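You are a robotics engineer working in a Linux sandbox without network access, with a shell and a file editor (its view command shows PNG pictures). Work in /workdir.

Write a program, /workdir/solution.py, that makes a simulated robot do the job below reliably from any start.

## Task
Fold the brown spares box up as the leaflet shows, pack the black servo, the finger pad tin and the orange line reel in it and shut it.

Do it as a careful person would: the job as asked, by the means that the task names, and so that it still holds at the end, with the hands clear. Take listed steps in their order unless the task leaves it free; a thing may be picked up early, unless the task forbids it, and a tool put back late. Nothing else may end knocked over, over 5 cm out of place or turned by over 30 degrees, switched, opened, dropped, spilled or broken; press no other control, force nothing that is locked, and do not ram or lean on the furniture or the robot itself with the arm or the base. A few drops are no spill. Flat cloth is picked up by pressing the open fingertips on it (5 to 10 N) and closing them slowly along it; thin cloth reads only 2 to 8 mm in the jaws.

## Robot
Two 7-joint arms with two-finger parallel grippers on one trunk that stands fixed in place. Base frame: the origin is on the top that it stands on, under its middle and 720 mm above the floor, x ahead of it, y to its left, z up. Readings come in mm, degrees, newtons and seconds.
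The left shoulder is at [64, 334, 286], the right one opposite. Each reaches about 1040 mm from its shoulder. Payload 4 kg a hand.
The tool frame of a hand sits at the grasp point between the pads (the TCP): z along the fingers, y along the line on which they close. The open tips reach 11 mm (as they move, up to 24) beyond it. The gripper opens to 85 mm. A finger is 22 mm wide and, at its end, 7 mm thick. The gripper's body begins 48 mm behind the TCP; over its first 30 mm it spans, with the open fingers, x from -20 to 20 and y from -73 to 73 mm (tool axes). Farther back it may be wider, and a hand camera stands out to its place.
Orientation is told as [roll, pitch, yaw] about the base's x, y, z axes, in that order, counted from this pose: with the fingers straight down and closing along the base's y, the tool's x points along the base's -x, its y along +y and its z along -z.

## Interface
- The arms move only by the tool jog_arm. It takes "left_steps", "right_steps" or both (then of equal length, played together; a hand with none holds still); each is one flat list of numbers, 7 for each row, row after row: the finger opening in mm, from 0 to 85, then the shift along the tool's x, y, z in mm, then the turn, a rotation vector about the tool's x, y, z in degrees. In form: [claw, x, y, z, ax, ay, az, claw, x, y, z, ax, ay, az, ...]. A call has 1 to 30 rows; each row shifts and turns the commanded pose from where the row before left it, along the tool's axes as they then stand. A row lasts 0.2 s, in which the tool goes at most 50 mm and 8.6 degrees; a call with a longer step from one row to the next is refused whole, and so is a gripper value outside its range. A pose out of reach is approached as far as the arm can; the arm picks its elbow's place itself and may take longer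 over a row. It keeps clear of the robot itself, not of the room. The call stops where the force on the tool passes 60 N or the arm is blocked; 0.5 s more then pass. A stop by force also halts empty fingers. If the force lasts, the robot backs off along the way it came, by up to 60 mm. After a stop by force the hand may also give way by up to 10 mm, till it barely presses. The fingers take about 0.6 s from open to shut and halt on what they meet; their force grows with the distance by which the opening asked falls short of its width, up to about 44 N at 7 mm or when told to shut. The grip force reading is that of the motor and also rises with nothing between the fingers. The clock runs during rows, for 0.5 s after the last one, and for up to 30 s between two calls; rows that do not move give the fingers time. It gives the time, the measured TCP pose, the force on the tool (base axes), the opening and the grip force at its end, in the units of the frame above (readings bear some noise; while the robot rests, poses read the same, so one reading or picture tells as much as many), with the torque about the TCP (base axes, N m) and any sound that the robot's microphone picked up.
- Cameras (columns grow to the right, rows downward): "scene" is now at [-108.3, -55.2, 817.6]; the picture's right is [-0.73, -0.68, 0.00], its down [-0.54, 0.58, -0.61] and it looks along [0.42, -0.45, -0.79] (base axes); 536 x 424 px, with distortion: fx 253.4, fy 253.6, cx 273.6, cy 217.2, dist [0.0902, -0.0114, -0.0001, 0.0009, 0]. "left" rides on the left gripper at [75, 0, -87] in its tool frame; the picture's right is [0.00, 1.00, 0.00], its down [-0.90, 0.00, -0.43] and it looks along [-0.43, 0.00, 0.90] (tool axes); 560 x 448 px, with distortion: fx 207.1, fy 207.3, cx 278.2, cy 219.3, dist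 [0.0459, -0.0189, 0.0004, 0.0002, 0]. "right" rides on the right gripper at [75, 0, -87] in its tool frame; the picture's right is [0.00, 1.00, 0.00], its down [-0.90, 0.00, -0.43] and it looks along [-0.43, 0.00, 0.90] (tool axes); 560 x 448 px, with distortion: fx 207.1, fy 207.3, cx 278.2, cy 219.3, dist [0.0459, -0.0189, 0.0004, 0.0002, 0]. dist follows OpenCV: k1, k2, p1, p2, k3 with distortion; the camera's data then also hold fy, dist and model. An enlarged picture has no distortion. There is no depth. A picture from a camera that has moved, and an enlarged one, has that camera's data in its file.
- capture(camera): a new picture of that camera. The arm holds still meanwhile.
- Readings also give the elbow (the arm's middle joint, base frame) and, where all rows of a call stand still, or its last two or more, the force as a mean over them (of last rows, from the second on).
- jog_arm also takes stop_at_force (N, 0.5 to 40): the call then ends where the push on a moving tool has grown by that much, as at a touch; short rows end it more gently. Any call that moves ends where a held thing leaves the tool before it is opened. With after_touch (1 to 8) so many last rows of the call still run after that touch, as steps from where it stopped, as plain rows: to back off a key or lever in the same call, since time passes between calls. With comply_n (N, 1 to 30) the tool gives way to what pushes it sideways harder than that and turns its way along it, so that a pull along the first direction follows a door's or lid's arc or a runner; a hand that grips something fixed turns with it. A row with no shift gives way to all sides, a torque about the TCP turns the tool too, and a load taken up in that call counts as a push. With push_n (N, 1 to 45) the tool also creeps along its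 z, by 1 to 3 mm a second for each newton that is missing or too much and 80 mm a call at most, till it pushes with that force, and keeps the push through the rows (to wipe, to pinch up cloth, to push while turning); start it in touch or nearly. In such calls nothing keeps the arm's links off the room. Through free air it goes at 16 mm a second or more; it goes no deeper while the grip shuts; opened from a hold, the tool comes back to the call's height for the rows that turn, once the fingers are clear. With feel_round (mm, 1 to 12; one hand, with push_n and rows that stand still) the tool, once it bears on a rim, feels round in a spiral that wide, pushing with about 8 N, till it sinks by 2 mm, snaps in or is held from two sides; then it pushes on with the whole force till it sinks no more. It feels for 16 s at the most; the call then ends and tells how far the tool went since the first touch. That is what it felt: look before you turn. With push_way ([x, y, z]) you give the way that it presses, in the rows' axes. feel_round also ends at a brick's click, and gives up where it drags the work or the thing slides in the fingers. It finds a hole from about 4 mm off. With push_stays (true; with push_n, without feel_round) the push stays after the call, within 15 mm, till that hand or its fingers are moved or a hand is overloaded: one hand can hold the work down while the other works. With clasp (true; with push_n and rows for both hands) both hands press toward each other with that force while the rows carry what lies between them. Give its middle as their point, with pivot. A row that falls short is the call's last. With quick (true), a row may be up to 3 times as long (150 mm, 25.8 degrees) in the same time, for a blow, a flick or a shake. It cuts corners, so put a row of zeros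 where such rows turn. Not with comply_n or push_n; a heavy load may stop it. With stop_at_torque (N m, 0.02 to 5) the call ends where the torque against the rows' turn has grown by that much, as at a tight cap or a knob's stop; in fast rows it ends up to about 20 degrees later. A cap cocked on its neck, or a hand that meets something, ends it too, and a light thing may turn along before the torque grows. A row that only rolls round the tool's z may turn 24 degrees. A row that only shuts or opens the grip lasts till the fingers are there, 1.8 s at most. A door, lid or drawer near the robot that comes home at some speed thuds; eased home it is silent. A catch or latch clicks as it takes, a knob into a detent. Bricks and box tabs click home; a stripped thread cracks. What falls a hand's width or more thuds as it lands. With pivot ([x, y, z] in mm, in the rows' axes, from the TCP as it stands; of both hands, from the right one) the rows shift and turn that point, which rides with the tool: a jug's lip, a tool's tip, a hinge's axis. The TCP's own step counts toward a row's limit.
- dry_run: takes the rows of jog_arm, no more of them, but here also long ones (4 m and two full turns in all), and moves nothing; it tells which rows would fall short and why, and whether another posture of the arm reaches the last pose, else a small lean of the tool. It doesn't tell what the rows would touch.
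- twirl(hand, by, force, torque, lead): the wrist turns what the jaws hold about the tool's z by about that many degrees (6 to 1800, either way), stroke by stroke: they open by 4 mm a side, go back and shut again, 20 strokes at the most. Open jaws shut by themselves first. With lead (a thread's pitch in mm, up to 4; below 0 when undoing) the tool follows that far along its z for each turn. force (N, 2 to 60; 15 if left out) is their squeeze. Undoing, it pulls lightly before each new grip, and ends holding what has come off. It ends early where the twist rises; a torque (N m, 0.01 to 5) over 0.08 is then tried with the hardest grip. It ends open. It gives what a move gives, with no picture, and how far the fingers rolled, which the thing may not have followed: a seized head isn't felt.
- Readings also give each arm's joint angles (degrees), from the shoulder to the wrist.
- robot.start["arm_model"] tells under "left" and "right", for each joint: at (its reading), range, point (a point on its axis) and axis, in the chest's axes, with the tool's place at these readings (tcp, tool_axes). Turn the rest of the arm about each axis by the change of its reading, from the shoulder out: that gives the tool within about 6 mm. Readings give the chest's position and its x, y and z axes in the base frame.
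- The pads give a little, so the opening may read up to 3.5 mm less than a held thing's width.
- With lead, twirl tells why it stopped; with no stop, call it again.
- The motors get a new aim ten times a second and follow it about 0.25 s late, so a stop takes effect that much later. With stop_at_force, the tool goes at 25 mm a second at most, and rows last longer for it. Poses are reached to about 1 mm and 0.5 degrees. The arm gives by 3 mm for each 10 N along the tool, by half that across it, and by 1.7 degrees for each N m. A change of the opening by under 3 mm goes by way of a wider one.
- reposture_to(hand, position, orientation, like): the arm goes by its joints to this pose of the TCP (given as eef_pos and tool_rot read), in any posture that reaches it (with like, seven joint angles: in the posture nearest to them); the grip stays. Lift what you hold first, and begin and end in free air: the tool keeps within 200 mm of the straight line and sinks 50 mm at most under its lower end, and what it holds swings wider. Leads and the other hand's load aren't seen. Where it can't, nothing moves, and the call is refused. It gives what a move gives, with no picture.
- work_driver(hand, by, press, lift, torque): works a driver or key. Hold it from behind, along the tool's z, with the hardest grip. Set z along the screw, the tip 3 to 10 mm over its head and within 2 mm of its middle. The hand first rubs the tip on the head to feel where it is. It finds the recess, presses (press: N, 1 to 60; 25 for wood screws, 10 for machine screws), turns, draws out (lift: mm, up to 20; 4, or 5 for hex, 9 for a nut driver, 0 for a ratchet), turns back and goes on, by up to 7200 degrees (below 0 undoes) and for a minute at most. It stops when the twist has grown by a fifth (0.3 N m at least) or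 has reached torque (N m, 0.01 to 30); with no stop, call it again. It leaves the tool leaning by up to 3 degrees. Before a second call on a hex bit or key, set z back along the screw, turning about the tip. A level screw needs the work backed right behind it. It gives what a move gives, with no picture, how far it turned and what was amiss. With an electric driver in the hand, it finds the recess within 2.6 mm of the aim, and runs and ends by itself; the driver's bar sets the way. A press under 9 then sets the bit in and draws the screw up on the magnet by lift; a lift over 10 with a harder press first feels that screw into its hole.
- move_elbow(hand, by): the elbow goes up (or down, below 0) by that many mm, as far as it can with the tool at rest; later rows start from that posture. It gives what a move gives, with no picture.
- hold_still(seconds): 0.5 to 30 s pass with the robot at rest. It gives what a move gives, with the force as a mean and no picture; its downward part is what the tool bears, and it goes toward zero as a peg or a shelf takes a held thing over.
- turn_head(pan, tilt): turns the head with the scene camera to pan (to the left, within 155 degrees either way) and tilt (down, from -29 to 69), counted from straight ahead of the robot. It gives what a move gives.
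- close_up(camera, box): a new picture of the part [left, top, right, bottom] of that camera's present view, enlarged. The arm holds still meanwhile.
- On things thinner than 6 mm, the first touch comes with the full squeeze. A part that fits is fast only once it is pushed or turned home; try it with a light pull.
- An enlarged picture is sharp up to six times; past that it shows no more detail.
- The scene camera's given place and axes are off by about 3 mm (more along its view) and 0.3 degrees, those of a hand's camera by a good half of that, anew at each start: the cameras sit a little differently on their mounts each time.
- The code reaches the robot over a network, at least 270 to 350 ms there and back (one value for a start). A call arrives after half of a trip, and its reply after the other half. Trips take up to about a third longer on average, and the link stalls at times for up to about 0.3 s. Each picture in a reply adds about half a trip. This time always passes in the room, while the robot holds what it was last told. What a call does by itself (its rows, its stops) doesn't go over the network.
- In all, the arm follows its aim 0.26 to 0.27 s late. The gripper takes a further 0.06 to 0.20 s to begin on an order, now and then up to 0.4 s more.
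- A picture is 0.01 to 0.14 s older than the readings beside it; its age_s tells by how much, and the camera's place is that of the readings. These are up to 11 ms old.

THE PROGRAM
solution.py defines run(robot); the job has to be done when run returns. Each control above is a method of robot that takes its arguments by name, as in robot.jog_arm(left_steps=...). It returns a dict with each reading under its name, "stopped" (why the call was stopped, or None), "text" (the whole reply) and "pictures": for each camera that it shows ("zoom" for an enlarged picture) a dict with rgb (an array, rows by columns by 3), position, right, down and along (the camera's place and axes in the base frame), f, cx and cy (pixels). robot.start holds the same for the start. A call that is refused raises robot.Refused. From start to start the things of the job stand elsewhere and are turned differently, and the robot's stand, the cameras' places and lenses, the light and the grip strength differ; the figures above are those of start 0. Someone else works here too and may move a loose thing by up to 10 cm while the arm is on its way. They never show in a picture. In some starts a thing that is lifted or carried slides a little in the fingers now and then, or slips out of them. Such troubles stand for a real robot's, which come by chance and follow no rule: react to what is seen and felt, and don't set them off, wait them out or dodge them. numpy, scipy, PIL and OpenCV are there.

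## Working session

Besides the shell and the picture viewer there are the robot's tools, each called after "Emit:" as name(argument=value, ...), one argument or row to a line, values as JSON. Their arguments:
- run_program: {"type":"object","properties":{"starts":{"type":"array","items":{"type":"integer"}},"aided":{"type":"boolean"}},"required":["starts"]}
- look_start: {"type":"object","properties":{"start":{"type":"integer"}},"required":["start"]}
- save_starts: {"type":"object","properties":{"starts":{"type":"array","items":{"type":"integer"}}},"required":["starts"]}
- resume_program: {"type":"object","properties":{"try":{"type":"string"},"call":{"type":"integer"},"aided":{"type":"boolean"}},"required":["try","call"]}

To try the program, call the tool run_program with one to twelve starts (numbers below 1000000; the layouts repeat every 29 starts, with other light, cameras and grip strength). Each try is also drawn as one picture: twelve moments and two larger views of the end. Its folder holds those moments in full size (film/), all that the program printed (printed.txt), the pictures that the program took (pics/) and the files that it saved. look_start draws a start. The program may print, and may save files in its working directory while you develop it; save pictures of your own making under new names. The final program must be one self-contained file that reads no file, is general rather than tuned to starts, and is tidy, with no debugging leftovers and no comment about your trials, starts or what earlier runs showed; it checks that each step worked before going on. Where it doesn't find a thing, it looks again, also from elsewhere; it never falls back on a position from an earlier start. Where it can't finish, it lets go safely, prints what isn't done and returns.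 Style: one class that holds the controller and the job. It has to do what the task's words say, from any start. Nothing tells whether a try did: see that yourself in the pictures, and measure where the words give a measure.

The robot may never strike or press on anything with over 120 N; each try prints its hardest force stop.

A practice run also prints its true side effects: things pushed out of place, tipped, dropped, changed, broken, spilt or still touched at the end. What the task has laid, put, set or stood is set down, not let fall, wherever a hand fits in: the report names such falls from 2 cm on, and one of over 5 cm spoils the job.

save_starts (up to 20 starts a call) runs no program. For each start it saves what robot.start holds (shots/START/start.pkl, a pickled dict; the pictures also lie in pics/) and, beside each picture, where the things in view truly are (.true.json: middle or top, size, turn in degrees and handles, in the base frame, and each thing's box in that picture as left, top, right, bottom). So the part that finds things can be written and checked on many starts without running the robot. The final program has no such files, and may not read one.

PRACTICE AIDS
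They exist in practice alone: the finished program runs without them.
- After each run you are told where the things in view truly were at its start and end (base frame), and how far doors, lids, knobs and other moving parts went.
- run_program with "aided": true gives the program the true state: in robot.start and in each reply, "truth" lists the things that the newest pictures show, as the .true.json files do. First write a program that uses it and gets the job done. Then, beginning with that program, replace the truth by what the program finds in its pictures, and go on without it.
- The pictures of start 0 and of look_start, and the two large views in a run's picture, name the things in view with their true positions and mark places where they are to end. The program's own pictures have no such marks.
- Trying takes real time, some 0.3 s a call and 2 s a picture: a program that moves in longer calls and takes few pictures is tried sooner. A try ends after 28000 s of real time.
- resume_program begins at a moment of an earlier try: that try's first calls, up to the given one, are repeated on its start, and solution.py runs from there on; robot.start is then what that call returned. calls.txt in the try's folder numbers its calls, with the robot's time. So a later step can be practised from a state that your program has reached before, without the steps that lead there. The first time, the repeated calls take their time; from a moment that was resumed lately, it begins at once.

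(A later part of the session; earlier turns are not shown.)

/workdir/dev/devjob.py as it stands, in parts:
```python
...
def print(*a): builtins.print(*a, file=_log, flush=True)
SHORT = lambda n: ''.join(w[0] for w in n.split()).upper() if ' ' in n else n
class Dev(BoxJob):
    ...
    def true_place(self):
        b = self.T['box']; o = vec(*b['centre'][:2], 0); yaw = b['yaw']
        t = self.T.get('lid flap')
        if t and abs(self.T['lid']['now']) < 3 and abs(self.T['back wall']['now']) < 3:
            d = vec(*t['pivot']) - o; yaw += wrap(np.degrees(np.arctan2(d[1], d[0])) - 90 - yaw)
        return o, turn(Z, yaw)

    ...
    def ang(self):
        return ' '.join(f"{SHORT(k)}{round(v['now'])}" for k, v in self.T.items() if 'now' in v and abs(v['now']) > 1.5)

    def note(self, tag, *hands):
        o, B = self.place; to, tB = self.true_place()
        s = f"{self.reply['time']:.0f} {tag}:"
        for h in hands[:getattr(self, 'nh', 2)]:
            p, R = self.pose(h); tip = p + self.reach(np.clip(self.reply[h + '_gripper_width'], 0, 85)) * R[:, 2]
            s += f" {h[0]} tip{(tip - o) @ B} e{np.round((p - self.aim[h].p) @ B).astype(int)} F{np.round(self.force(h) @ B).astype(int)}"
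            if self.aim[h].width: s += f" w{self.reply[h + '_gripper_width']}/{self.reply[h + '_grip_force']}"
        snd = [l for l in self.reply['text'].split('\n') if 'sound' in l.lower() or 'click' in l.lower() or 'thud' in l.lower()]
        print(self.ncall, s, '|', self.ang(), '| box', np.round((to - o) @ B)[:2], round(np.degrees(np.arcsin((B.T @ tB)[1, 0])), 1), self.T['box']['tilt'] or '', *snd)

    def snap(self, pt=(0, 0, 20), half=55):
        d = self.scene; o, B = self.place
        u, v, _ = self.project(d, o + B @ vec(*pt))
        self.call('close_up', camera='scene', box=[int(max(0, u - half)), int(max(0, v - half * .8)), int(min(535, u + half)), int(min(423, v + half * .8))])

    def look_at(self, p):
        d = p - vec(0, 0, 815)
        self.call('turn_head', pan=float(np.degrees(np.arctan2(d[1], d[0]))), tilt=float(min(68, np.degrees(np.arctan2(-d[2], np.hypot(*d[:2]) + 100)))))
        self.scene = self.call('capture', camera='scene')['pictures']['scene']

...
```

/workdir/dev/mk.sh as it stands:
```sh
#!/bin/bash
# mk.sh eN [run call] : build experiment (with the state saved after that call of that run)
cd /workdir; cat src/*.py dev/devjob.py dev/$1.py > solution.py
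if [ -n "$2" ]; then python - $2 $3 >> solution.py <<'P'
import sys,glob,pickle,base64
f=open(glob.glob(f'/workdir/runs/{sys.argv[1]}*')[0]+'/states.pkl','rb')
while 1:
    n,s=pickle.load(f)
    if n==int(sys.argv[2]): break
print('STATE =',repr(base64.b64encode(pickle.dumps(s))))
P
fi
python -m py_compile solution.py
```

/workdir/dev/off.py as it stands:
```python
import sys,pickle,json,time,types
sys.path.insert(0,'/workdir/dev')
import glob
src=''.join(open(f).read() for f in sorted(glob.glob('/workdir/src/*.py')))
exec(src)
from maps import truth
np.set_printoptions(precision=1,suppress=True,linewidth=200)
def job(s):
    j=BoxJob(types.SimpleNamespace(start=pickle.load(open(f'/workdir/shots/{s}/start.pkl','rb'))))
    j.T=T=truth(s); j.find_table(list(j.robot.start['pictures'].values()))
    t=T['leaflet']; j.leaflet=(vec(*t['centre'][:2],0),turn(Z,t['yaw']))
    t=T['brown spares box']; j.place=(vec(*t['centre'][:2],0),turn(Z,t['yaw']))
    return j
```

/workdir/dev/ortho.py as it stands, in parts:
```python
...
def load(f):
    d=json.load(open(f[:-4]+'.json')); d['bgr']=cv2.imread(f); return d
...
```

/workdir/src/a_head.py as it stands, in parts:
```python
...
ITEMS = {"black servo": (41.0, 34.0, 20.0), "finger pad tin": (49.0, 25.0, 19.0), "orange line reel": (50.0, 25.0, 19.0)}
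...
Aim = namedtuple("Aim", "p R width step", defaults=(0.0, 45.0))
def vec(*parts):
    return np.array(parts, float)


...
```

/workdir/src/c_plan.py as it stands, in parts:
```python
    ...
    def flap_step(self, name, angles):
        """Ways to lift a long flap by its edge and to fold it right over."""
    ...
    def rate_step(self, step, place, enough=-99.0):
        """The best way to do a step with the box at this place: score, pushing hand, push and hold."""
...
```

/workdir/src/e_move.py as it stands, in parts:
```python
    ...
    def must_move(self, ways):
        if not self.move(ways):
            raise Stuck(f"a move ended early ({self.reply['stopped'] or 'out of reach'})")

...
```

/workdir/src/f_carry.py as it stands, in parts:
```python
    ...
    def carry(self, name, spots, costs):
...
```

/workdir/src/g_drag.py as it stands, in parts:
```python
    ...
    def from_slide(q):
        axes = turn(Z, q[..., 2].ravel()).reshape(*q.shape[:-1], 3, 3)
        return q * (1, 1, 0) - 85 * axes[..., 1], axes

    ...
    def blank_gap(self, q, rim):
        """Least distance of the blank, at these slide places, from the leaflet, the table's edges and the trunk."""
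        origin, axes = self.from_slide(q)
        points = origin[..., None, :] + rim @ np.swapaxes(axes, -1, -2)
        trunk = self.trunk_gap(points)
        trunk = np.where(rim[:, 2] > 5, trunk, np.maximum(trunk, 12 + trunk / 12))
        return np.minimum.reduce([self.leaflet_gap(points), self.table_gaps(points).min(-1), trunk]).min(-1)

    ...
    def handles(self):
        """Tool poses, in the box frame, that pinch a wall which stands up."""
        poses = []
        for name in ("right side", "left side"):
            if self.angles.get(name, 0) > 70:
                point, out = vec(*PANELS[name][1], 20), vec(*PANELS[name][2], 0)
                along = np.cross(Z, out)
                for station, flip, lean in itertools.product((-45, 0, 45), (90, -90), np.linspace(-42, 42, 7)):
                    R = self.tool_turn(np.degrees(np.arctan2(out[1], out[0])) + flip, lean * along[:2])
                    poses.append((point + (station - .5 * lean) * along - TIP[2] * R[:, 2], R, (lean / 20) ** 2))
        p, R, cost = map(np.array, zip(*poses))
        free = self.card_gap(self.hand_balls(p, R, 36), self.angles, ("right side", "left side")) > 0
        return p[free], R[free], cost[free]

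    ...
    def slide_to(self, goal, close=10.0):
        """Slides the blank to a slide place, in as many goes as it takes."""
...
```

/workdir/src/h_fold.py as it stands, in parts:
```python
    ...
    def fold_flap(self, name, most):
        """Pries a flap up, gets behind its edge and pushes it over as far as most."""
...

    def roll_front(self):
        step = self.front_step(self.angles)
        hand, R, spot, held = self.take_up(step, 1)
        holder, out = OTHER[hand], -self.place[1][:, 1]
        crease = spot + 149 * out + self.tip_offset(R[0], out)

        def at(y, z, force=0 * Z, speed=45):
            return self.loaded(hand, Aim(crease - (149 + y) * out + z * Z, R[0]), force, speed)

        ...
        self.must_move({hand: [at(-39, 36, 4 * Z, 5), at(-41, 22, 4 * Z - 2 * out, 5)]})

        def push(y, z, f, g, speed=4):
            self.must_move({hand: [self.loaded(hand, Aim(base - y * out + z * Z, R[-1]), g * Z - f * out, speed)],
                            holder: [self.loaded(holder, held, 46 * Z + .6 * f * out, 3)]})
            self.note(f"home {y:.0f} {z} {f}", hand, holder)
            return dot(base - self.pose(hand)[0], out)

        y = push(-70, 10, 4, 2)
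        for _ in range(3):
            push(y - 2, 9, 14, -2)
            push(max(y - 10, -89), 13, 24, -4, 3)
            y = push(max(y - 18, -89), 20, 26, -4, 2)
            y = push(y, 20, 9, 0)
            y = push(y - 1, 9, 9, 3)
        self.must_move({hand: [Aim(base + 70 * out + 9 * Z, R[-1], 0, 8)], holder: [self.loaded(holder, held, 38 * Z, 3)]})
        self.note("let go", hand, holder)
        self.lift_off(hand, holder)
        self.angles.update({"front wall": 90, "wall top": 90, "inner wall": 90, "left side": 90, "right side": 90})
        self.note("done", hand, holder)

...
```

Emit:
resume_program(
  try="030_start17",
  call=135,
  aided=true,
)

```text
start 17: the program ran to its end; ended at 366 s after 28 calls; force stops 0; side effects: none; picture: runs/036_start17/film.png
truly, at the start (base frame, mm): brown spares box middle [259.0, 289.0, 2.0], turned 17.0 degrees; black servo middle [91.0, -174.0, 10.0], turned -64.0 degrees; brown spares box inside top [258.0, 291.0, 3.0], turned 17.0 degrees; finger pad tin middle [96.0, 142.0, 10.0], turned 12.0 degrees; orange line reel middle [238.0, -94.0, 10.0], turned 108.0 degrees; leaflet middle [530.0, 357.0, 133.0], turned -88.0 degrees; brown spares box right lid wing middle [288.0, 551.0, 2.0], turned to 0.0 degrees (shut 90.0, open 0.0); brown spares box inner wall middle [311.0, 121.0, 2.0], turned to 0.0 degrees (shut 90.0, open 0.0); brown spares box right back ear middle [333.0, 439.0, 2.0], turned to 0.0 degrees (shut 90.0, open 0.0); brown spares box wall top middle [303.0, 147.0, 2.0], turned to -0.0 degrees (shut 90.0, open 0.0); brown spares box front wall middle [295.0, 173.0, 2.0], turned to -0.0 degrees (shut 90.0, open 0.0); brown spares box right front ear middle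 [406.0, 207.0, 2.0], turned to -0.0 degrees (shut 90.0, open 0.0); brown spares box left front ear middle [185.0, 138.0, 2.0], turned to -0.0 degrees (shut 90.0, open 0.0); brown spares box right side middle [370.0, 324.0, 2.0], turned to 0.0 degrees (shut 90.0, open 0.0); brown spares box lid middle [188.0, 516.0, 2.0], turned to 0.0 degrees (shut 90.0, open 0.0); brown spares box back wall middle [223.0, 405.0, 2.0], turned to -0.0 degrees (shut 90.0, open 0.0)
truly, at the end (base frame, mm): brown spares box middle [362.0, -84.0, 2.0], turned 48.0 degrees; black servo middle [91.0, -174.0, 10.0], turned -64.0 degrees; brown spares box inside top [361.0, -83.0, 3.0], turned 48.0 degrees; finger pad tin middle [177.0, -212.0, 10.0], turned 78.0 degrees; orange line reel middle [329.0, -330.0, 10.0], turned -180.0 degrees; brown spares box wall top middle [432.0, -146.0, 51.0], turned to 82.1 degrees (shut 90.0, open 0.0); brown spares box inner wall middle [429.0, -144.0, 27.0], turned to 96.9 degrees (shut 90.0, open 0.0); brown spares box front wall middle [434.0, -148.0, 26.0], turned to 89.5 degrees (shut 90.0, open 0.0); brown spares box right back ear middle [332.0, 29.0, 26.0], turned to 81.1 degrees (shut 90.0, open 0.0); brown spares box back wall middle [272.0, -3.0, 2.0], turned to 0.2 degrees (shut 90.0, open 0.0); brown spares box left back ear middle [245.0, -66.0, 26.0], turned to 77.8 degrees (shut 90.0, open 0.0); brown spares box right side middle [423.0, -16.0, 26.0], turned to 90.0 degrees (shut 90.0, open 0.0); brown spares box left side middle [301.0, -152.0, 26.0], turned to 90.0 degrees (shut 90.0, open 0.0); brown spares box lid middle [185.0, 74.0, 2.0], turned to -0.3 degrees (shut 90.0, open 0.0); brown spares box right lid wing middle [253.0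, 155.0, 2.0], turned to 0.9 degrees (shut 90.0, open 0.0); brown spares box left lid wing middle [112.0, -3.0, 2.0], turned to 0.6 degrees (shut 90.0, open 0.0)
truly, parts that move: brown spares box right lid wing turns from 90 (shut) to 0 (open) degrees: 0 at the start, 0 to 0.9 on the way, 0.9 at the end; brown spares box inner wall turns from 90 (shut) to 0 (open) degrees: 0 at the start, 0 to 106.2 on the way, 96.9 at the end; brown spares box right back ear turns from 90 (shut) to 0 (open) degrees: 0 at the start, 0 to 81.2 on the way, 81.1 at the end; brown spares box wall top turns from 90 (shut) to 0 (open) degrees: -0 at the start, -0 to 98.1 on the way, 82.1 at the end; brown spares box front wall turns from 90 (shut) to 0 (open) degrees: -0 at the start, -0.1 to 90.5 on the way, 89.5 at the end; brown spares box right front ear turns from 90 (shut) to 0 (open) degrees: -0 at the start, -0 to 90 on the way, 89.6 at the end; brown spares box left front ear turns from 90 (shut) to 0 (open) degrees: -0 at the start, -0 to 90 on the way, 89.6 at the end; brown spares box right side turns from 90 (shut) to 0 (open) degrees: 0 at the start, 0 to 90 on the way, 90 at the end
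```

```bash
cd /workdir && cat $(ls -d runs/*|tail -1)/log.txt | sed 's/LBE[0-9]* RBE[0-9]* //; s/| box.*0.0 //' | tail -n +7
```

```text
143 335 over: r tip[ 13.6 -51.8  43.2] e[ 0 -1  0] F[ 0 -1  5] | LS89 RS89 FW90 LFE90 WT90 IW18 RFE90 
145 338 home -70 10 4: r tip[ 14.2 -56.6   8.5] e[-1  3 -1] F[0 3 2] | LS90 RS90 FW90 LFE90 WT98 IW56 RFE90 
146 339 home -71 9 14: r tip[ 14.3 -60.6   8.6] e[-1  6 -2] F[-2  5  0] | LS90 RS90 FW89 LFE90 WT97 IW62 RFE90 
147 341 home -79 13 24: r tip[ 14.8 -68.   13.8] e[-1 12 -3] F[ 0 19  3] | LS90 RS90 FW89 LFE90 WT83 IW83 RFE90 
148 343 home -87 20 26: r tip[ 14.6 -75.7  18.1] e[-1 14 -6] F[ 1 21 -3] | LS90 RS90 FW90 LFE90 WT70 IW106 RFE90 
149 345 home -89 20 9: r tip[ 14.4 -78.1  17.9] e[-1  3 -3] F[0 6 0] | LS90 RS90 FW90 LFE90 WT74 IW106 RFE90 
150 346 home -92 9 9: r tip[ 15.1 -77.9   7.5] e[ 1  6 -1] F[0 9 5] | LS90 RS90 FW90 LFE90 WT80 IW100 RFE90  heard: click, click
151 348 home -93 9 14: r tip[ 15.1 -77.9   7.5] e[ 0 10 -4] F[ 1 16 -1] | LS90 RS90 FW90 LFE90 WT80 IW100 RFE90 
152 349 home -89 13 24: r tip[ 14.5 -78.3   9.4] e[-1 12 -7] F[ 2 19 -6] | LS90 RS90 FW90 LFE90 WT80 IW100 RFE90 
153 351 home -89 20 26: r tip[ 13.7 -77.8  16.3] e[-2 14 -7] F[ 0 22 -8] | BW2 LS90 RS90 FW90 LFE90 WT80 IW100 RFE90 2
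154 352 home -91 20 9: r tip[ 13.8 -77.9  15.9] e[-1  5 -5] F[ 0  7 -4] | BW2 LS90 RS90 FW90 LFE90 WT80 IW100 RFE90 1
155 354 home -92 9 9: r tip[ 14.  -78.2   9. ] e[0 6 1] F[-1 10  5] | LS90 RS90 FW90 LFE90 WT80 IW100 RFE90 
156 355 home -93 9 14: r tip[ 14.  -78.4   9. ] e[-1 10 -2] F[-2 15  2] | LS90 RS90 FW90 LFE90 WT80 IW100 RFE90 
157 356 home -89 13 24: r tip[ 13.9 -78.3  10.7] e[-2 12 -6] F[ 2 19 -7] | LS90 RS90 FW90 LFE90 WT80 IW100 RFE90 1
158 358 home -89 20 26: r tip[ 13.7 -77.9  15.5] e[-2 14 -8] F[ 1 19 -7] | BW2 LS90 RS90 FW90 LFE90 WT80 IW100 RFE90 2
159 359 home -91 20 9: r tip[ 15.3 -78.8  18. ] e[ 0  5 -3] F[0 6 0] | LS90 RS90 FW90 LFE90 WT82 IW99 RFE90 
160 361 home -93 9 9: r tip[ 15.5 -78.8   7.9] e[ 1  6 -1] F[ 2 10  5] | LS90 RS90 FW90 LFE90 WT82 IW98 RFE90 
161 362 let go: r tip[ 14.6 -58.1   8.5] e[ 0 -1 -1] F[0 0 0] | LS90 RS90 FW90 LFE90 WT82 IW97 RFE90 
162 365 done: r tip[ 13.2 -60.4  74.3] e[-1 -2 -1] F[ 0 -1  1] | LS90 RS90 FW90 LFE90 WT82 IW97 RFE90 
```

```bash
cd /workdir
python - <<'P'
import pickle
f=open('runs/036_start17/calls.pkl','rb')
while 1:
    try: n,a,b,r=pickle.load(f)
    except EOFError: break
    if 'click' in r['text']: print({k:v for k,v in r.items() if k!='text'}); print(r['text'][-400:])
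P
python - <<'P'
s=open('/workdir/src/h_fold.py').read()
a=s.index('        y = push(-70, 10, 4, 2)'); b=s.index('        self.must_move({hand: [Aim(base + 70')
print(s[s.index('    def roll_front'):])
P
```

```text
{'stopped': None, 'time': 346.4, 'left_eef_pos': [311.1, -23.2, 26.0], 'left_tool_rot': [-15.6, 2.9, 92.6], 'left_wrist_force': [6.5, -4.4, 41.5], 'left_wrist_torque': [0.27, -0.31, -0.09], 'left_gripper_width': 0.0, 'left_grip_force': 29.1, 'left_joint angles': [75.7, 39.2, 16.7, 119.7, 10.8, 13.6, 13.3], 'left_elbow': [132.7, 70.4, 609.0], 'right_eef_pos': [428.9, -124.9, 31.7], 'right_tool_rot': [0.0, 3.4, 138.4], 'right_wrist_force': [-6.7, 6.7, 5.4], 'right_wrist_torque': [0.04, 0.06, -0.03], 'right_gripper_width': 0.0, 'right_grip_force': 29.2, 'right_joint angles': [33.9, 38.6, 3.8, 112.2, 1.8, 28.3, -74.1], 'right_elbow': [281.6, -186.2, 613.4], "left joints allow a turn about the tool's z of": [220.0, -260.0], "right joints allow a turn about the tool's z of": [140.0, -310.0], 'chest position': [-0.1, -0.1, 285.7], 'chest axes': [[1.0, 0.0, 0.0005], [0.0, 1.0, 0.0], [-0.0005, 0.0, 1.0]], 'head pan, tilt': [-7.2, 58.3], 'heard': 'click, click'}
grip_force: 29.2
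right_joint angles: [33.9, 38.6, 3.8, 112.2, 1.8, 28.3, -74.1]
right_elbow: [281.6, -186.2, 613.4]
left joints allow a turn about the tool's z of: [220.0, -260.0]
right joints allow a turn about the tool's z of: [140.0, -310.0]
chest position: [-0.1, -0.1, 285.7]
chest axes: [[1.0, 0.0, 0.0005], [0.0, 1.0, 0.0], [-0.0005, 0.0, 1.0]]
head pan, tilt: [-7.2, 58.3]
heard: click, click
    def roll_front(self):
        step = self.front_step(self.angles)
        hand, R, spot, held = self.take_up(step, 1)
        holder, out = OTHER[hand], -self.place[1][:, 1]
        crease = spot + 149 * out + self.tip_offset(R[0], out)

        def at(y, z, force=0 * Z, speed=45):
            return self.loaded(hand, Aim(crease - (149 + y) * out + z * Z, R[0]), force, speed)

        self.pry(hand, held, crease, R[0], out, 50.2, 45, 14)
        self.must_move({hand: [at(-205, 32, speed=8), at(-205, 3, speed=12)], holder: [self.loaded(holder, held, 38 * Z - 4 * out, 2)]})
        self.note("seat", hand, holder)
        self.must_move({hand: [at(y, z, f * out, 6) for y, z, f in (
            (-197, 2, 9), (-188, 20, 8), (-168, 48, 5), (-140, 66, 4), (-110, 71, 3), (-82, 67, 2))]})
        self.note("rolled", hand, holder)
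        self.must_move({hand: [at(y, z, f * out + g * Z, 5) for y, z, f, g in (
            (-70, 60, 2, 3), (-66, 52, 1, 8), (-72, 64, 1, 2), (-60, 57, 2, 4), (-48, 52, 1, 5), (-42, 46, 0, 5))]})
        self.note("over", hand, holder)
        base = crease - 149 * out - self.tip_offset(R[0], out) + self.tip_offset(R[-1], -out)
        self.must_move({hand: [at(-39, 36, 4 * Z, 5), at(-41, 22, 4 * Z - 2 * out, 5)]})

        def push(y, z, f, g, speed=4):
            self.must_move({hand: [self.loaded(hand, Aim(base - y * out + z * Z, R[-1]), g * Z - f * out, speed)],
                            holder: [self.loaded(holder, held, 46 * Z + .6 * f * out, 3)]})
            self.note(f"home {y:.0f} {z} {f}", hand, holder)
            return dot(base - self.pose(hand)[0], out)

        y = push(-70, 10, 4, 2)
        for _ in range(3):
            push(y - 2, 9, 14, -2)
            push(max(y - 10, -89), 13, 24, -4, 3)
            y = push(max(y - 18, -89), 20, 26, -4, 2)
            y = push(y, 20, 9, 0)
            y = push(y - 1, 9, 9, 3)
        self.must_move({hand: [Aim(base + 70 * out + 9 * Z, R[-1], 0, 8)], holder: [self.loaded(holder, held, 38 * Z, 3)]})
        self.note("let go", hand, holder)
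        self.lift_off(hand, holder)
        self.angles.update({"front wall": 90, "wall top": 90, "inner wall": 90, "left side": 90, "right side": 90})
        self.note("done", hand, holder)

    @staticmethod
    def reach(width):
        """How far the fingertips stand beyond the TCP at this opening."""
        return np.sqrt(57.5 ** 2 - (width / 2 - 5.5) ** 2) - 33
```

```bash
cd /workdir && python - <<'P'
s=open('/workdir/src/h_fold.py').read()
a=s.index('        y = push(-70, 10, 4, 2)'); b=s.index('        self.must_move({hand: [Aim(base + 70')
s=s[:a]+'''        y = push(-70, 10, 4, 2)
        for _ in range(3):
            push(y - 2, 9, 14, -2)
            push(max(y - 10, -89), 13, 24, -4, 3)
            y = push(max(y - 18, -89), 20, 26, -4, 2)
            y = push(y, 20, 9, 0)
            y = push(y - 1, 9, 9, 3)
            if "click" in self.reply.get("heard", ""):
                break
'''+s[b:]
open('/workdir/src/h_fold.py','w').write(s)
P
cat > /tmp/w.py <<'P'
import sys; sys.path.insert(0,'/workdir/dev')
from off import *
j=job(17)
j.angles={n:90 for n in ('left side','right side','front wall','wall top','inner wall','right front ear','left front ear')}
j.angles.update({'right back ear':80,'left back ear':80})
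A=dict(j.angles)
steps=[j.flap_step('right lid wing',A), j.flap_step('left lid wing',{**A,'right lid wing':90}), j.flap_step('lid flap',{**A,'right lid wing':90,'left lid wing':90})]
rim=j.rim(A,45)
q=np.array(list(itertools.product(range(220,520,40),range(-280,160,40),range(0,360,15))),float)
q=q[j.blank_gap(q,rim)>10]; print(len(q))
t=time.time(); res=[]
for x in q:
    pl=j.from_slide(x); lid=pl[0]+pl[1][:,1]*250
    if not(200<lid[0]<600 and abs(lid[1])<250): continue
    sc=[]
    for st in steps:
        r=j.rate_step(st,pl,0); sc.append(r[0])
        if r[0]<0: break
    if len(sc)>=2: res.append((min(sc) if len(sc)==3 else -50,x,np.array(sc)))
res.sort(key=lambda r:-r[0])
for r in res[:25]: print(r[1],r[2])
print(time.time()-t, j.table, j.leaflet[0])
P
python /tmp/w.py
```

```text
540
[300. -40. 225.] [25.8 23.5 29.9]
[420. -40. 120.] [24.  23.5 26.3]
[260. -40. 240.] [26.7 23.5 29.9]
[300.   0. 225.] [23.5 23.5 29.9]
[260.   0. 225.] [23.2 23.5 29.9]
[ 220. -120.  330.] [30.8 23.  23.7]
[220.   0. 210.] [26.5 22.2 26.3]
[220.  80. 210.] [25.3 22.2 26.3]
[260.  80. 210.] [24.6 22.2 28.6]
[300.  80. 210.] [23.4 22.2 28.6]
[220.   0. 195.] [27.2 22.2 23.2]
[220.  40. 195.] [28.5 22.2 26.3]
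[260.  40. 195.] [28.5 22.2 26.3]
[260.  80. 195.] [29.9 22.2 26.3]
[260. 120. 195.] [29.6 22.2 26.3]
[300.  40. 195.] [26.1 22.2 26.8]
[300.  80. 195.] [29.9 22.2 26.8]
[300. 120. 195.] [29.9 22.2 26.8]
[ 380. -160.   45.] [29.6 22.2 28.6]
[260.   0. 195.] [27.2 22.1 23.2]
[420. -80. 105.] [21.4 23.2 31. ]
[260. -80. 240.] [21.4 23.5 29.9]
[220. 120. 210.] [28.6 20.8 28.5]
[ 260. -160.  330.] [30.8 20.6 25.1]
[220. -40. 345.] [29.7 20.4 26.4]
30.51283097267151 [[   0.    1. 1004.]
 [   1.    0.  652.]
 [  -0.   -1.  396.]
 [  -1.    0.   44.]] [530. 357.   0.]
```

```bash
cd /workdir && sed -i 's/point, out = vec(\*PANELS\[name\]\[1\], 20)/point, out = vec(*PANELS[name][1], 26)/' src/g_drag.py && cat > dev/e11.py <<'P'
def run(robot):
    j = Dev(robot); j.nh = 1
    try:
        if 'Fake' not in str(type(robot)): j.place = j.true_place()
        j.angles.update({'right front ear': 90, 'left front ear': 90})
        for n, s in zip(ITEMS, ((0, 38, 3), (-38, -32, 3), (38, -32, 3))):
            j.carry(n, np.array([j.place[0] + j.place[1] @ s]), vec(0))
            print(j.ncall, n, j.reply['time'], (vec(*j.T[n]['centre']) - j.place[0]) @ j.place[1])
        j.items = {}
        j.slide_to(vec(380, -160, 45))
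        for n, most in (('right lid wing', 172), ('left lid wing', 172), ('lid flap', 110)):
            j.fold_flap(n, most)
        j.look_at(j.place[0]); j.snap((0, 100, 20), 90)
    except Exception:
        print(traceback.format_exc())
P
python - <<'P'
s=open('/workdir/dev/devjob.py').read()
s=s.replace("""return ' '.join(f"{SHORT(k)}{round(v['now'])}" for k, v in self.T.items() if 'now' in v and abs(v['now']) > 1.5)""",
"""now = {k: round(v['now']) for k, v in self.T.items() if 'now' in v}; was = getattr(self, 'was', {})
        ch = {k: v for k, v in now.items() if abs(v - was.get(k, 0)) > (1 if 'lid' not in k else 0)}; self.was = {**was, **ch}
        return ' '.join(f"{SHORT(k)}{v}" for k, v in ch.items())""")
s=s.replace("""'|', self.ang(), '| box', np.round((to - o) @ B)[:2], round(np.degrees(np.arcsin((B.T @ tB)[1, 0])), 1), self.T['box']['tilt'] or '', *snd)""",
"""'|', self.ang(), *(['| box', np.round((to - o) @ B)[:2], round(np.degrees(np.arcsin((B.T @ tB)[1, 0])), 1), self.T['box']['tilt'] or ''] if np.linalg.norm(to - o) > 2.5 or abs((B.T @ tB)[1, 0]) > .02 or self.T['box']['tilt'] else []), *snd)""")
open('/workdir/dev/devjob.py','w').write(s)
P
dev/mk.sh e11 036 162 && python dev/fake.py 17 | cut -c1-120
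```

```text
168 black servo 12.8 [-247.5  141.8   10. ]
174 finger pad tin 28.6 [ -9.3 349.6  10. ]
181 orange line reel 50.5 [-89.7  86.1  10. ]
185 57 pinched: l tip[91.5 -0.  26. ] e[0 0 0] F[0 0 0] | LS90 LBE78 LLW1 | box [209. 327.] -31.0 
186 61 slid: l tip[  43.2 -153.2   26. ] e[0 0 0] F[0 0 0] |  | box [209. 327.] -31.0 
box 63.400000000000006 [ 380. -160.   45.]
  plan 30 right push x [ 1. -0. -0.] z [-0.  0. -1.] [152.4 268.   25.4] hold [-52.5 268.    3. ] x [-0.7  0.7 -0.3] z [
191 74 down: r tip[148.6 268.   -2.2] e[0 0 0] F[0 0 0] |  | box [232. 488.] -28.0 
192 76 push: r tip[133.  268.3  -2.6] e[0 0 0] F[0 0 0] |  | box [232. 488.] -28.0 
193 80 pried: r tip[117.8 268.3  19.1] e[0 0 0] F[0 0 0] |  | box [232. 488.] -28.0 
194 85 upright: r tip[ 89.2 268.1  26.1] e[0 0 0] F[0 0 0] |  | box [232. 488.] -28.0 
195 87 over 175.6: r tip[ 61.9 268.    5.1] e[0 0 0] F[0 0 0] |  | box [232. 488.] -28.0 
196 89 done: r tip[ 61.9 268.   75.8] e[0 0 0] F[0 0 0] |  | box [232. 488.] -28.0 
  plan 15 left push x [-1. -0. -0.] z [ 0.  -0.2 -1. ] [-152.4  237.    26.2] hold [ 52.5 214.    3. ] x [ 1.  -0.   0.1
199 96 down: l tip[-149.4  232.    -0.8] e[0 0 0] F[0 0 0] |  | box [232. 488.] -28.0 
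200 98 push: l tip[-132.9  233.     2.3] e[0 0 0] F[0 0 0] |  | box [232. 488.] -28.0 
201 101 pried: l tip[-118.6  233.    24.1] e[0 0 0] F[0 0 0] |  | box [232. 488.] -28.0 
202 106 upright: l tip[-89.  232.3  28.6] e[0 0 0] F[0 0 0] |  | box [232. 488.] -28.0 
203 108 over 174.4: l tip[-62.9 232.1   6.9] e[0 0 0] F[0 0 0] |  | box [232. 488.] -28.0 
204 111 done: l tip[-62.9 232.1  76.3] e[0 0 0] F[0 0 0] |  | box [232. 488.] -28.0 
  plan 29 right push x [ 0.  1. -0.] z [ 0. -0. -1.] [  0.  394.4  25.4] hold [ 22.5 165.    3. ] x [ 0.9  0.  -0.3] z [
208 125 down: r tip[ -0.4 391.   -2.2] e[0 0 0] F[0 0 0] |  | box [232. 488.] -28.0 
209 127 push: r tip[  0.1 370.3  -1.1] e[0 0 0] F[0 0 0] |  | box [232. 488.] -28.0 
210 131 pried: r tip[ -0.3 350.9  20.9] e[0 0 0] F[0 0 0] |  | box [232. 488.] -28.0 
211 136 upright: r tip[  0.1 324.4  27.1] e[0 0 0] F[0 0 0] |  | box [232. 488.] -28.0 
212 138 over 113.8: r tip[ -0.1 317.2  29.7] e[0 0 0] F[0 0 0] |  | box [232. 488.] -28.0 
213 140 done: r tip[ -0.1 317.2  75.8] e[0 0 0] F[0 0 0] |  | box [232. 488.] -28.0 
 5.537356376647949
```

Emit:
resume_program(
  try="036_start17",
  call=162,
  aided=true,
)

```text
start 17: the program ran to its end; ended at 604 s after 121 calls; force stops 0; side effects: none; picture: runs/037_start17/film.png
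truly, at the start (base frame, mm): brown spares box middle [259.0, 289.0, 2.0], turned 17.0 degrees; black servo middle [91.0, -174.0, 10.0], turned -64.0 degrees; brown spares box inside top [258.0, 291.0, 3.0], turned 17.0 degrees; finger pad tin middle [96.0, 142.0, 10.0], turned 12.0 degrees; orange line reel middle [238.0, -94.0, 10.0], turned 108.0 degrees; leaflet middle [530.0, 357.0, 133.0], turned -88.0 degrees; brown spares box right lid wing middle [288.0, 551.0, 2.0], turned to 0.0 degrees (shut 90.0, open 0.0); brown spares box inner wall middle [311.0, 121.0, 2.0], turned to 0.0 degrees (shut 90.0, open 0.0); brown spares box right back ear middle [333.0, 439.0, 2.0], turned to 0.0 degrees (shut 90.0, open 0.0); brown spares box wall top middle [303.0, 147.0, 2.0], turned to -0.0 degrees (shut 90.0, open 0.0); brown spares box front wall middle [295.0, 173.0, 2.0], turned to -0.0 degrees (shut 90.0, open 0.0); brown spares box right front ear middle [406.0, 207.0, 2.0], turned to -0.0 degrees (shut 90.0, open 0.0); brown spares box left front ear middle [185.0, 138.0, 2.0], turned to -0.0 degrees (shut 90.0, open 0.0); brown spares box right side middle [370.0, 324.0, 2.0], turned to 0.0 degrees (shut 90.0, open 0.0); brown spares box lid middle [188.0, 516.0, 2.0], turned to 0.0 degrees (shut 90.0, open 0.0); brown spares box back wall middle [223.0, 405.0, 2.0], turned to -0.0 degrees (shut 90.0, open 0.0)
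truly, at the end (base frame, mm): brown spares box middle [440.0, -214.0, 2.0], turned 45.0 degrees; black servo middle [413.0, -193.0, 13.0], turned -60.0 degrees; brown spares box inside top [438.0, -213.0, 3.0], turned 45.0 degrees; finger pad tin middle [437.0, -267.0, 13.0], turned 167.0 degrees; orange line reel middle [491.0, -210.0, 13.0], turned -63.0 degrees; brown spares box lid flap middle [199.0, 25.0, 19.0], turned to 58.5 degrees (shut 90.0, open 0.0); brown spares box right back ear middle [416.0, -100.0, 26.0], turned to 80.9 degrees (shut 90.0, open 0.0); brown spares box back wall middle [354.0, -129.0, 2.0], turned to -0.0 degrees (shut 90.0, open 0.0); brown spares box lid middle [271.0, -47.0, 2.0], turned to 0.0 degrees (shut 90.0, open 0.0); brown spares box left back ear middle [324.0, -190.0, 26.0], turned to 77.2 degrees (shut 90.0, open 0.0); brown spares box right lid wing middle [344.0, 31.0, 2.0], turned to 0.9 degrees (shut 90.0, open 0.0); brown spares box left lid wing middle [207.0, -107.0, 21.0], turned to 87.0 degrees (shut 90.0, open 0.0); brown spares box right side middle [504.0, -149.0, 26.0], turned to 89.8 degrees (shut 90.0, open 0.0); brown spares box left side middle [375.0, -279.0, 26.0], turned to 89.9 degrees (shut 90.0, open 0.0); brown spares box wall top middle [506.0, -280.0, 51.0], turned to 80.4 degrees (shut 90.0, open 0.0); brown spares box inner wall middle [503.0, -277.0, 28.0], turned to 98.6 degrees (shut 90.0, open 0.0)
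truly, parts that move: brown spares box right lid wing turns from 90 (shut) to 0 (open) degrees: 0 at the start, 0 to 15 on the way, 0.9 at the end; brown spares box inner wall turns from 90 (shut) to 0 (open) degrees: 0 at the start, 0 to 108.9 on the way, 98.6 at the end; brown spares box right back ear turns from 90 (shut) to 0 (open) degrees: 0 at the start, 0 to 81.2 on the way, 80.9 at the end; brown spares box wall top turns from 90 (shut) to 0 (open) degrees: -0 at the start, -0 to 98.1 on the way, 80.4 at the end; brown spares box front wall turns from 90 (shut) to 0 (open) degrees: -0 at the start, -0.1 to 90.5 on the way, 89.5 at the end; brown spares box right front ear turns from 90 (shut) to 0 (open) degrees: -0 at the start, -0 to 90 on the way, 89.6 at the end; brown spares box left front ear turns from 90 (shut) to 0 (open) degrees: -0 at the start, -0 to 90 on the way, 89.6 at the end; brown spares box right side turns from 90 (shut) to 0 (open) degrees: 0 at the start, 0 to 90 on the way, 89.8 at the end
```

```bash
cd /workdir && cat $(ls -d runs/*|tail -1)/log.txt | cut -c1-170
```

```text
168 black servo 378.4 [ 0.6 38.2 13. ]
174 finger pad tin 395.6 [-37.1 -32.   13. ]
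elbow left 68 45.8 17.1
182 orange line reel 423.7 [ 41.4 -34.   13. ]
186 432 pinched: l tip[92.   0.6 23.6] e[ 1  1 -2] F[0 0 0] | LS90 LBE78 RBE81 RS90 FW90 LLW1 LFE90 WT80 RLW1 IW99 RFE90
187 435 slid: l tip[  43.  -155.7   23.3] e[ 1  0 -2] F[ 1 -1  7] |  | box [ -48. -151.] -5.6 
190 box 438.6 [ 383.8 -158.1   42.3] expected [ 380. -160.   45.]
194 445 pinched: l tip[91.4  0.7 21. ] e[ 0  1 -5] F[ 0  1 -1] |  | box [-0.  4.] -0.0 
195 447 slid: l tip[91.2  5.6 22.4] e[ 0  0 -3] F[ 0  0 -1] |  | box [-1.  5.] -0.1 
198 box 451.0 [ 379.9 -155.    42.2] expected [ 380. -160.   45.]
202 457 pinched: l tip[94.1 -0.8 24. ] e[ 3 -1 -2] F[ 1 -1  0] |  | box [3. 4.] 0.3 
203 458 slid: l tip[93.3  1.4 23.8] e[ 1  1 -2] F[0 0 0] |  | box [1. 3.] 0.2 
206 box 461.3 [ 379.6 -152.3   42.4] expected [ 380. -160.   45.]
210 468 pinched: l tip[90.3  0.  23.7] e[-1  0 -2] F[ 1 -1  1] |  | box [-2.  3.] -0.2 
211 469 slid: l tip[89.4 -1.  24. ] e[-1  1 -2] F[0 1 1] | 
214 box 471.9 [ 379.  -154.9   42.1] expected [ 380. -160.   45.]
218 479 pinched: l tip[91.1 -0.7 22.9] e[ 0 -1 -3] F[1 1 0] |  | box [-1.  3.] -0.1 
219 480 slid: l tip[92.6  0.  23.2] e[ 0  0 -3] F[0 0 0] | 
222 box 482.8 [ 378.9 -154.    42.2] expected [ 380. -160.   45.]
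226 490 pinched: l tip[89.4 -0.2 24.6] e[-2  0 -1] F[0 0 0] |  | box [-2.  3.] -0.3 
227 491 slid: l tip[91.1 -0.1 24.7] e[-1  1 -1] F[0 0 0] | 
230 box 493.6 [ 379.  -154.9   42.1] expected [ 380. -160.   45.]
234 501 pinched: l tip[91.5 -0.9 24.8] e[ 0 -1 -1] F[1 0 1] |  | box [-0.  4.] -0.0 
235 502 slid: l tip[93.4 -0.4 24.8] e[ 0 -1 -1] F[1 1 3] | 
238 box 504.7 [ 379.7 -153.2   42.4] expected [ 380. -160.   45.]
242 511 pinched: l tip[92.3 -0.2 24.3] e[ 1  0 -2] F[ 0 -1 -1] |  | box [1. 3.] 0.2 
243 512 slid: l tip[91.8 -1.4 24.6] e[ 1  0 -1] F[0 1 1] | 
246 box 515.5 [ 380.7 -154.2   42.4] expected [ 380. -160.   45.]
250 522 pinched: l tip[90.5  0.6 24.1] e[-1  1 -2] F[ 0  0 -1] |  | box [-1.  3.] -0.1 
251 523 slid: l tip[91.1  1.1 24.4] e[ 0  1 -2] F[ 0  0 -1] | 
254 box 525.8 [ 379.8 -154.1   42.3] expected [ 380. -160.   45.]
  plan 27 left push x [ 1. -0. -0.] z [-0.  0. -1.] [152.4 286.   25.4] hold [-76.5 286.    3. ] x [-1.  -0.  -0.2] z [ 0.2 -0.3 -0.9]
elbow right 56 -45.8 -18.5
259 543 down: l tip[149.9 286.2  -0.3] e[1 0 1] F[ 2 -1  8] |  | box [0. 0.] 2.5 
260 545 push: l tip[132.5 286.6  -0.2] e[2 0 1] F[ 3 -1  7] |  | box [0. 0.] 2.5 
261 548 pried: l tip[124.1 287.3  17.4] e[ 9  0 -4] F[15 -1 -2] | LLW2 RLW15 | box [0. 0.] 2.6 2
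262 553 upright: l tip[ 88.1 287.5  23.7] e[ 0  1 -2] F[ 0 -1  0] | RLW1 | box [0. 0.] 2.6 
263 555 over 177.2: l tip[ 62.8 287.9   3.7] e[ 1  1 -2] F[0 0 0] |  | box [0. 0.] 2.6 
264 558 done: l tip[ 62.8 288.1  73.6] e[ 0  0 -2] F[-1 -1 -1] | LLW1 | box [0. 0.] 2.6 
  plan 17 right push x [-1. -0. -0.] z [ 0.  -0.4 -0.9] [-152.4  259.8   25.9] hold [ 32.5 232.    3. ] x [ 1.   0.  -0.2] z [-0.2  0.1 -1. ]
267 563 down: r tip[-150.4  249.4    1.5] e[-1  0  0] F[-1  0  4] | LLW0 | box [0. 0.] 2.6 
268 565 push: r tip[-147.3  248.3    1.5] e[-14  -4   0] F[-30   2   8] |  | box [ 4. -1.] 2.7 
269 568 pried: r tip[-140.9  248.6   22.6] e[-9 -3 -2] F[-18  -1   4] | LLW31 | box [ 4. -1.] 2.7 
270 573 upright: r tip[-105.6  248.7   27.5] e[-3 -2 -1] F[-7  2  1] | LLW95 | box [ 4. -1.] 2.7 
271 575 over 170.2: r tip[-76.9 248.3   9. ] e[-1 -2  1] F[-4  1  4] | LLW169 | box [ 4. -1.] 2.7 
272 578 done: r tip[-76.9 247.5  78.1] e[ 0 -1  0] F[0 0 0] | LLW87 | box [ 4. -1.] 2.8 
  plan 29 right push x [ 0.  1. -0.] z [ 0. -0. -1.] [  0.  394.4  25.4] hold [ 22.5 165.    3. ] x [ 0.9  0.  -0.3] z [-0.3  0.1 -0.9]
275 586 down: r tip[ -1.5 390.9  -0.4] e[-1  0  1] F[-1  0  5] |  | box [ 4. -1.] 2.8 
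276 588 push: r tip[ -0.6 380.3  -0.3] e[0 9 3] F[-1 14  5] |  | box [ 4. -1.] 2.8 
277 591 pried: r tip[ -0.6 372.3  23.8] e[ 1 11  4] F[ 0 18  8] | LF36 | box [ 4. -1.] 2.8 
278 596 upright: r tip[ -0.4 335.8  26.9] e[0 1 1] F[ 1  4 -1] | LF100 | box [ 4. -1.] 2.8 
279 598 over 112.4: r tip[ -1.1 327.8  28.7] e[-1  1  0] F[-1  5  0] | LF115 | box [ 4. -1.] 2.8 
280 601 done: r tip[ -2.3 325.5  77.2] e[-1 -2  1] F[-1  0  0] | LF58 | box [4. 0.] 2.8 
```

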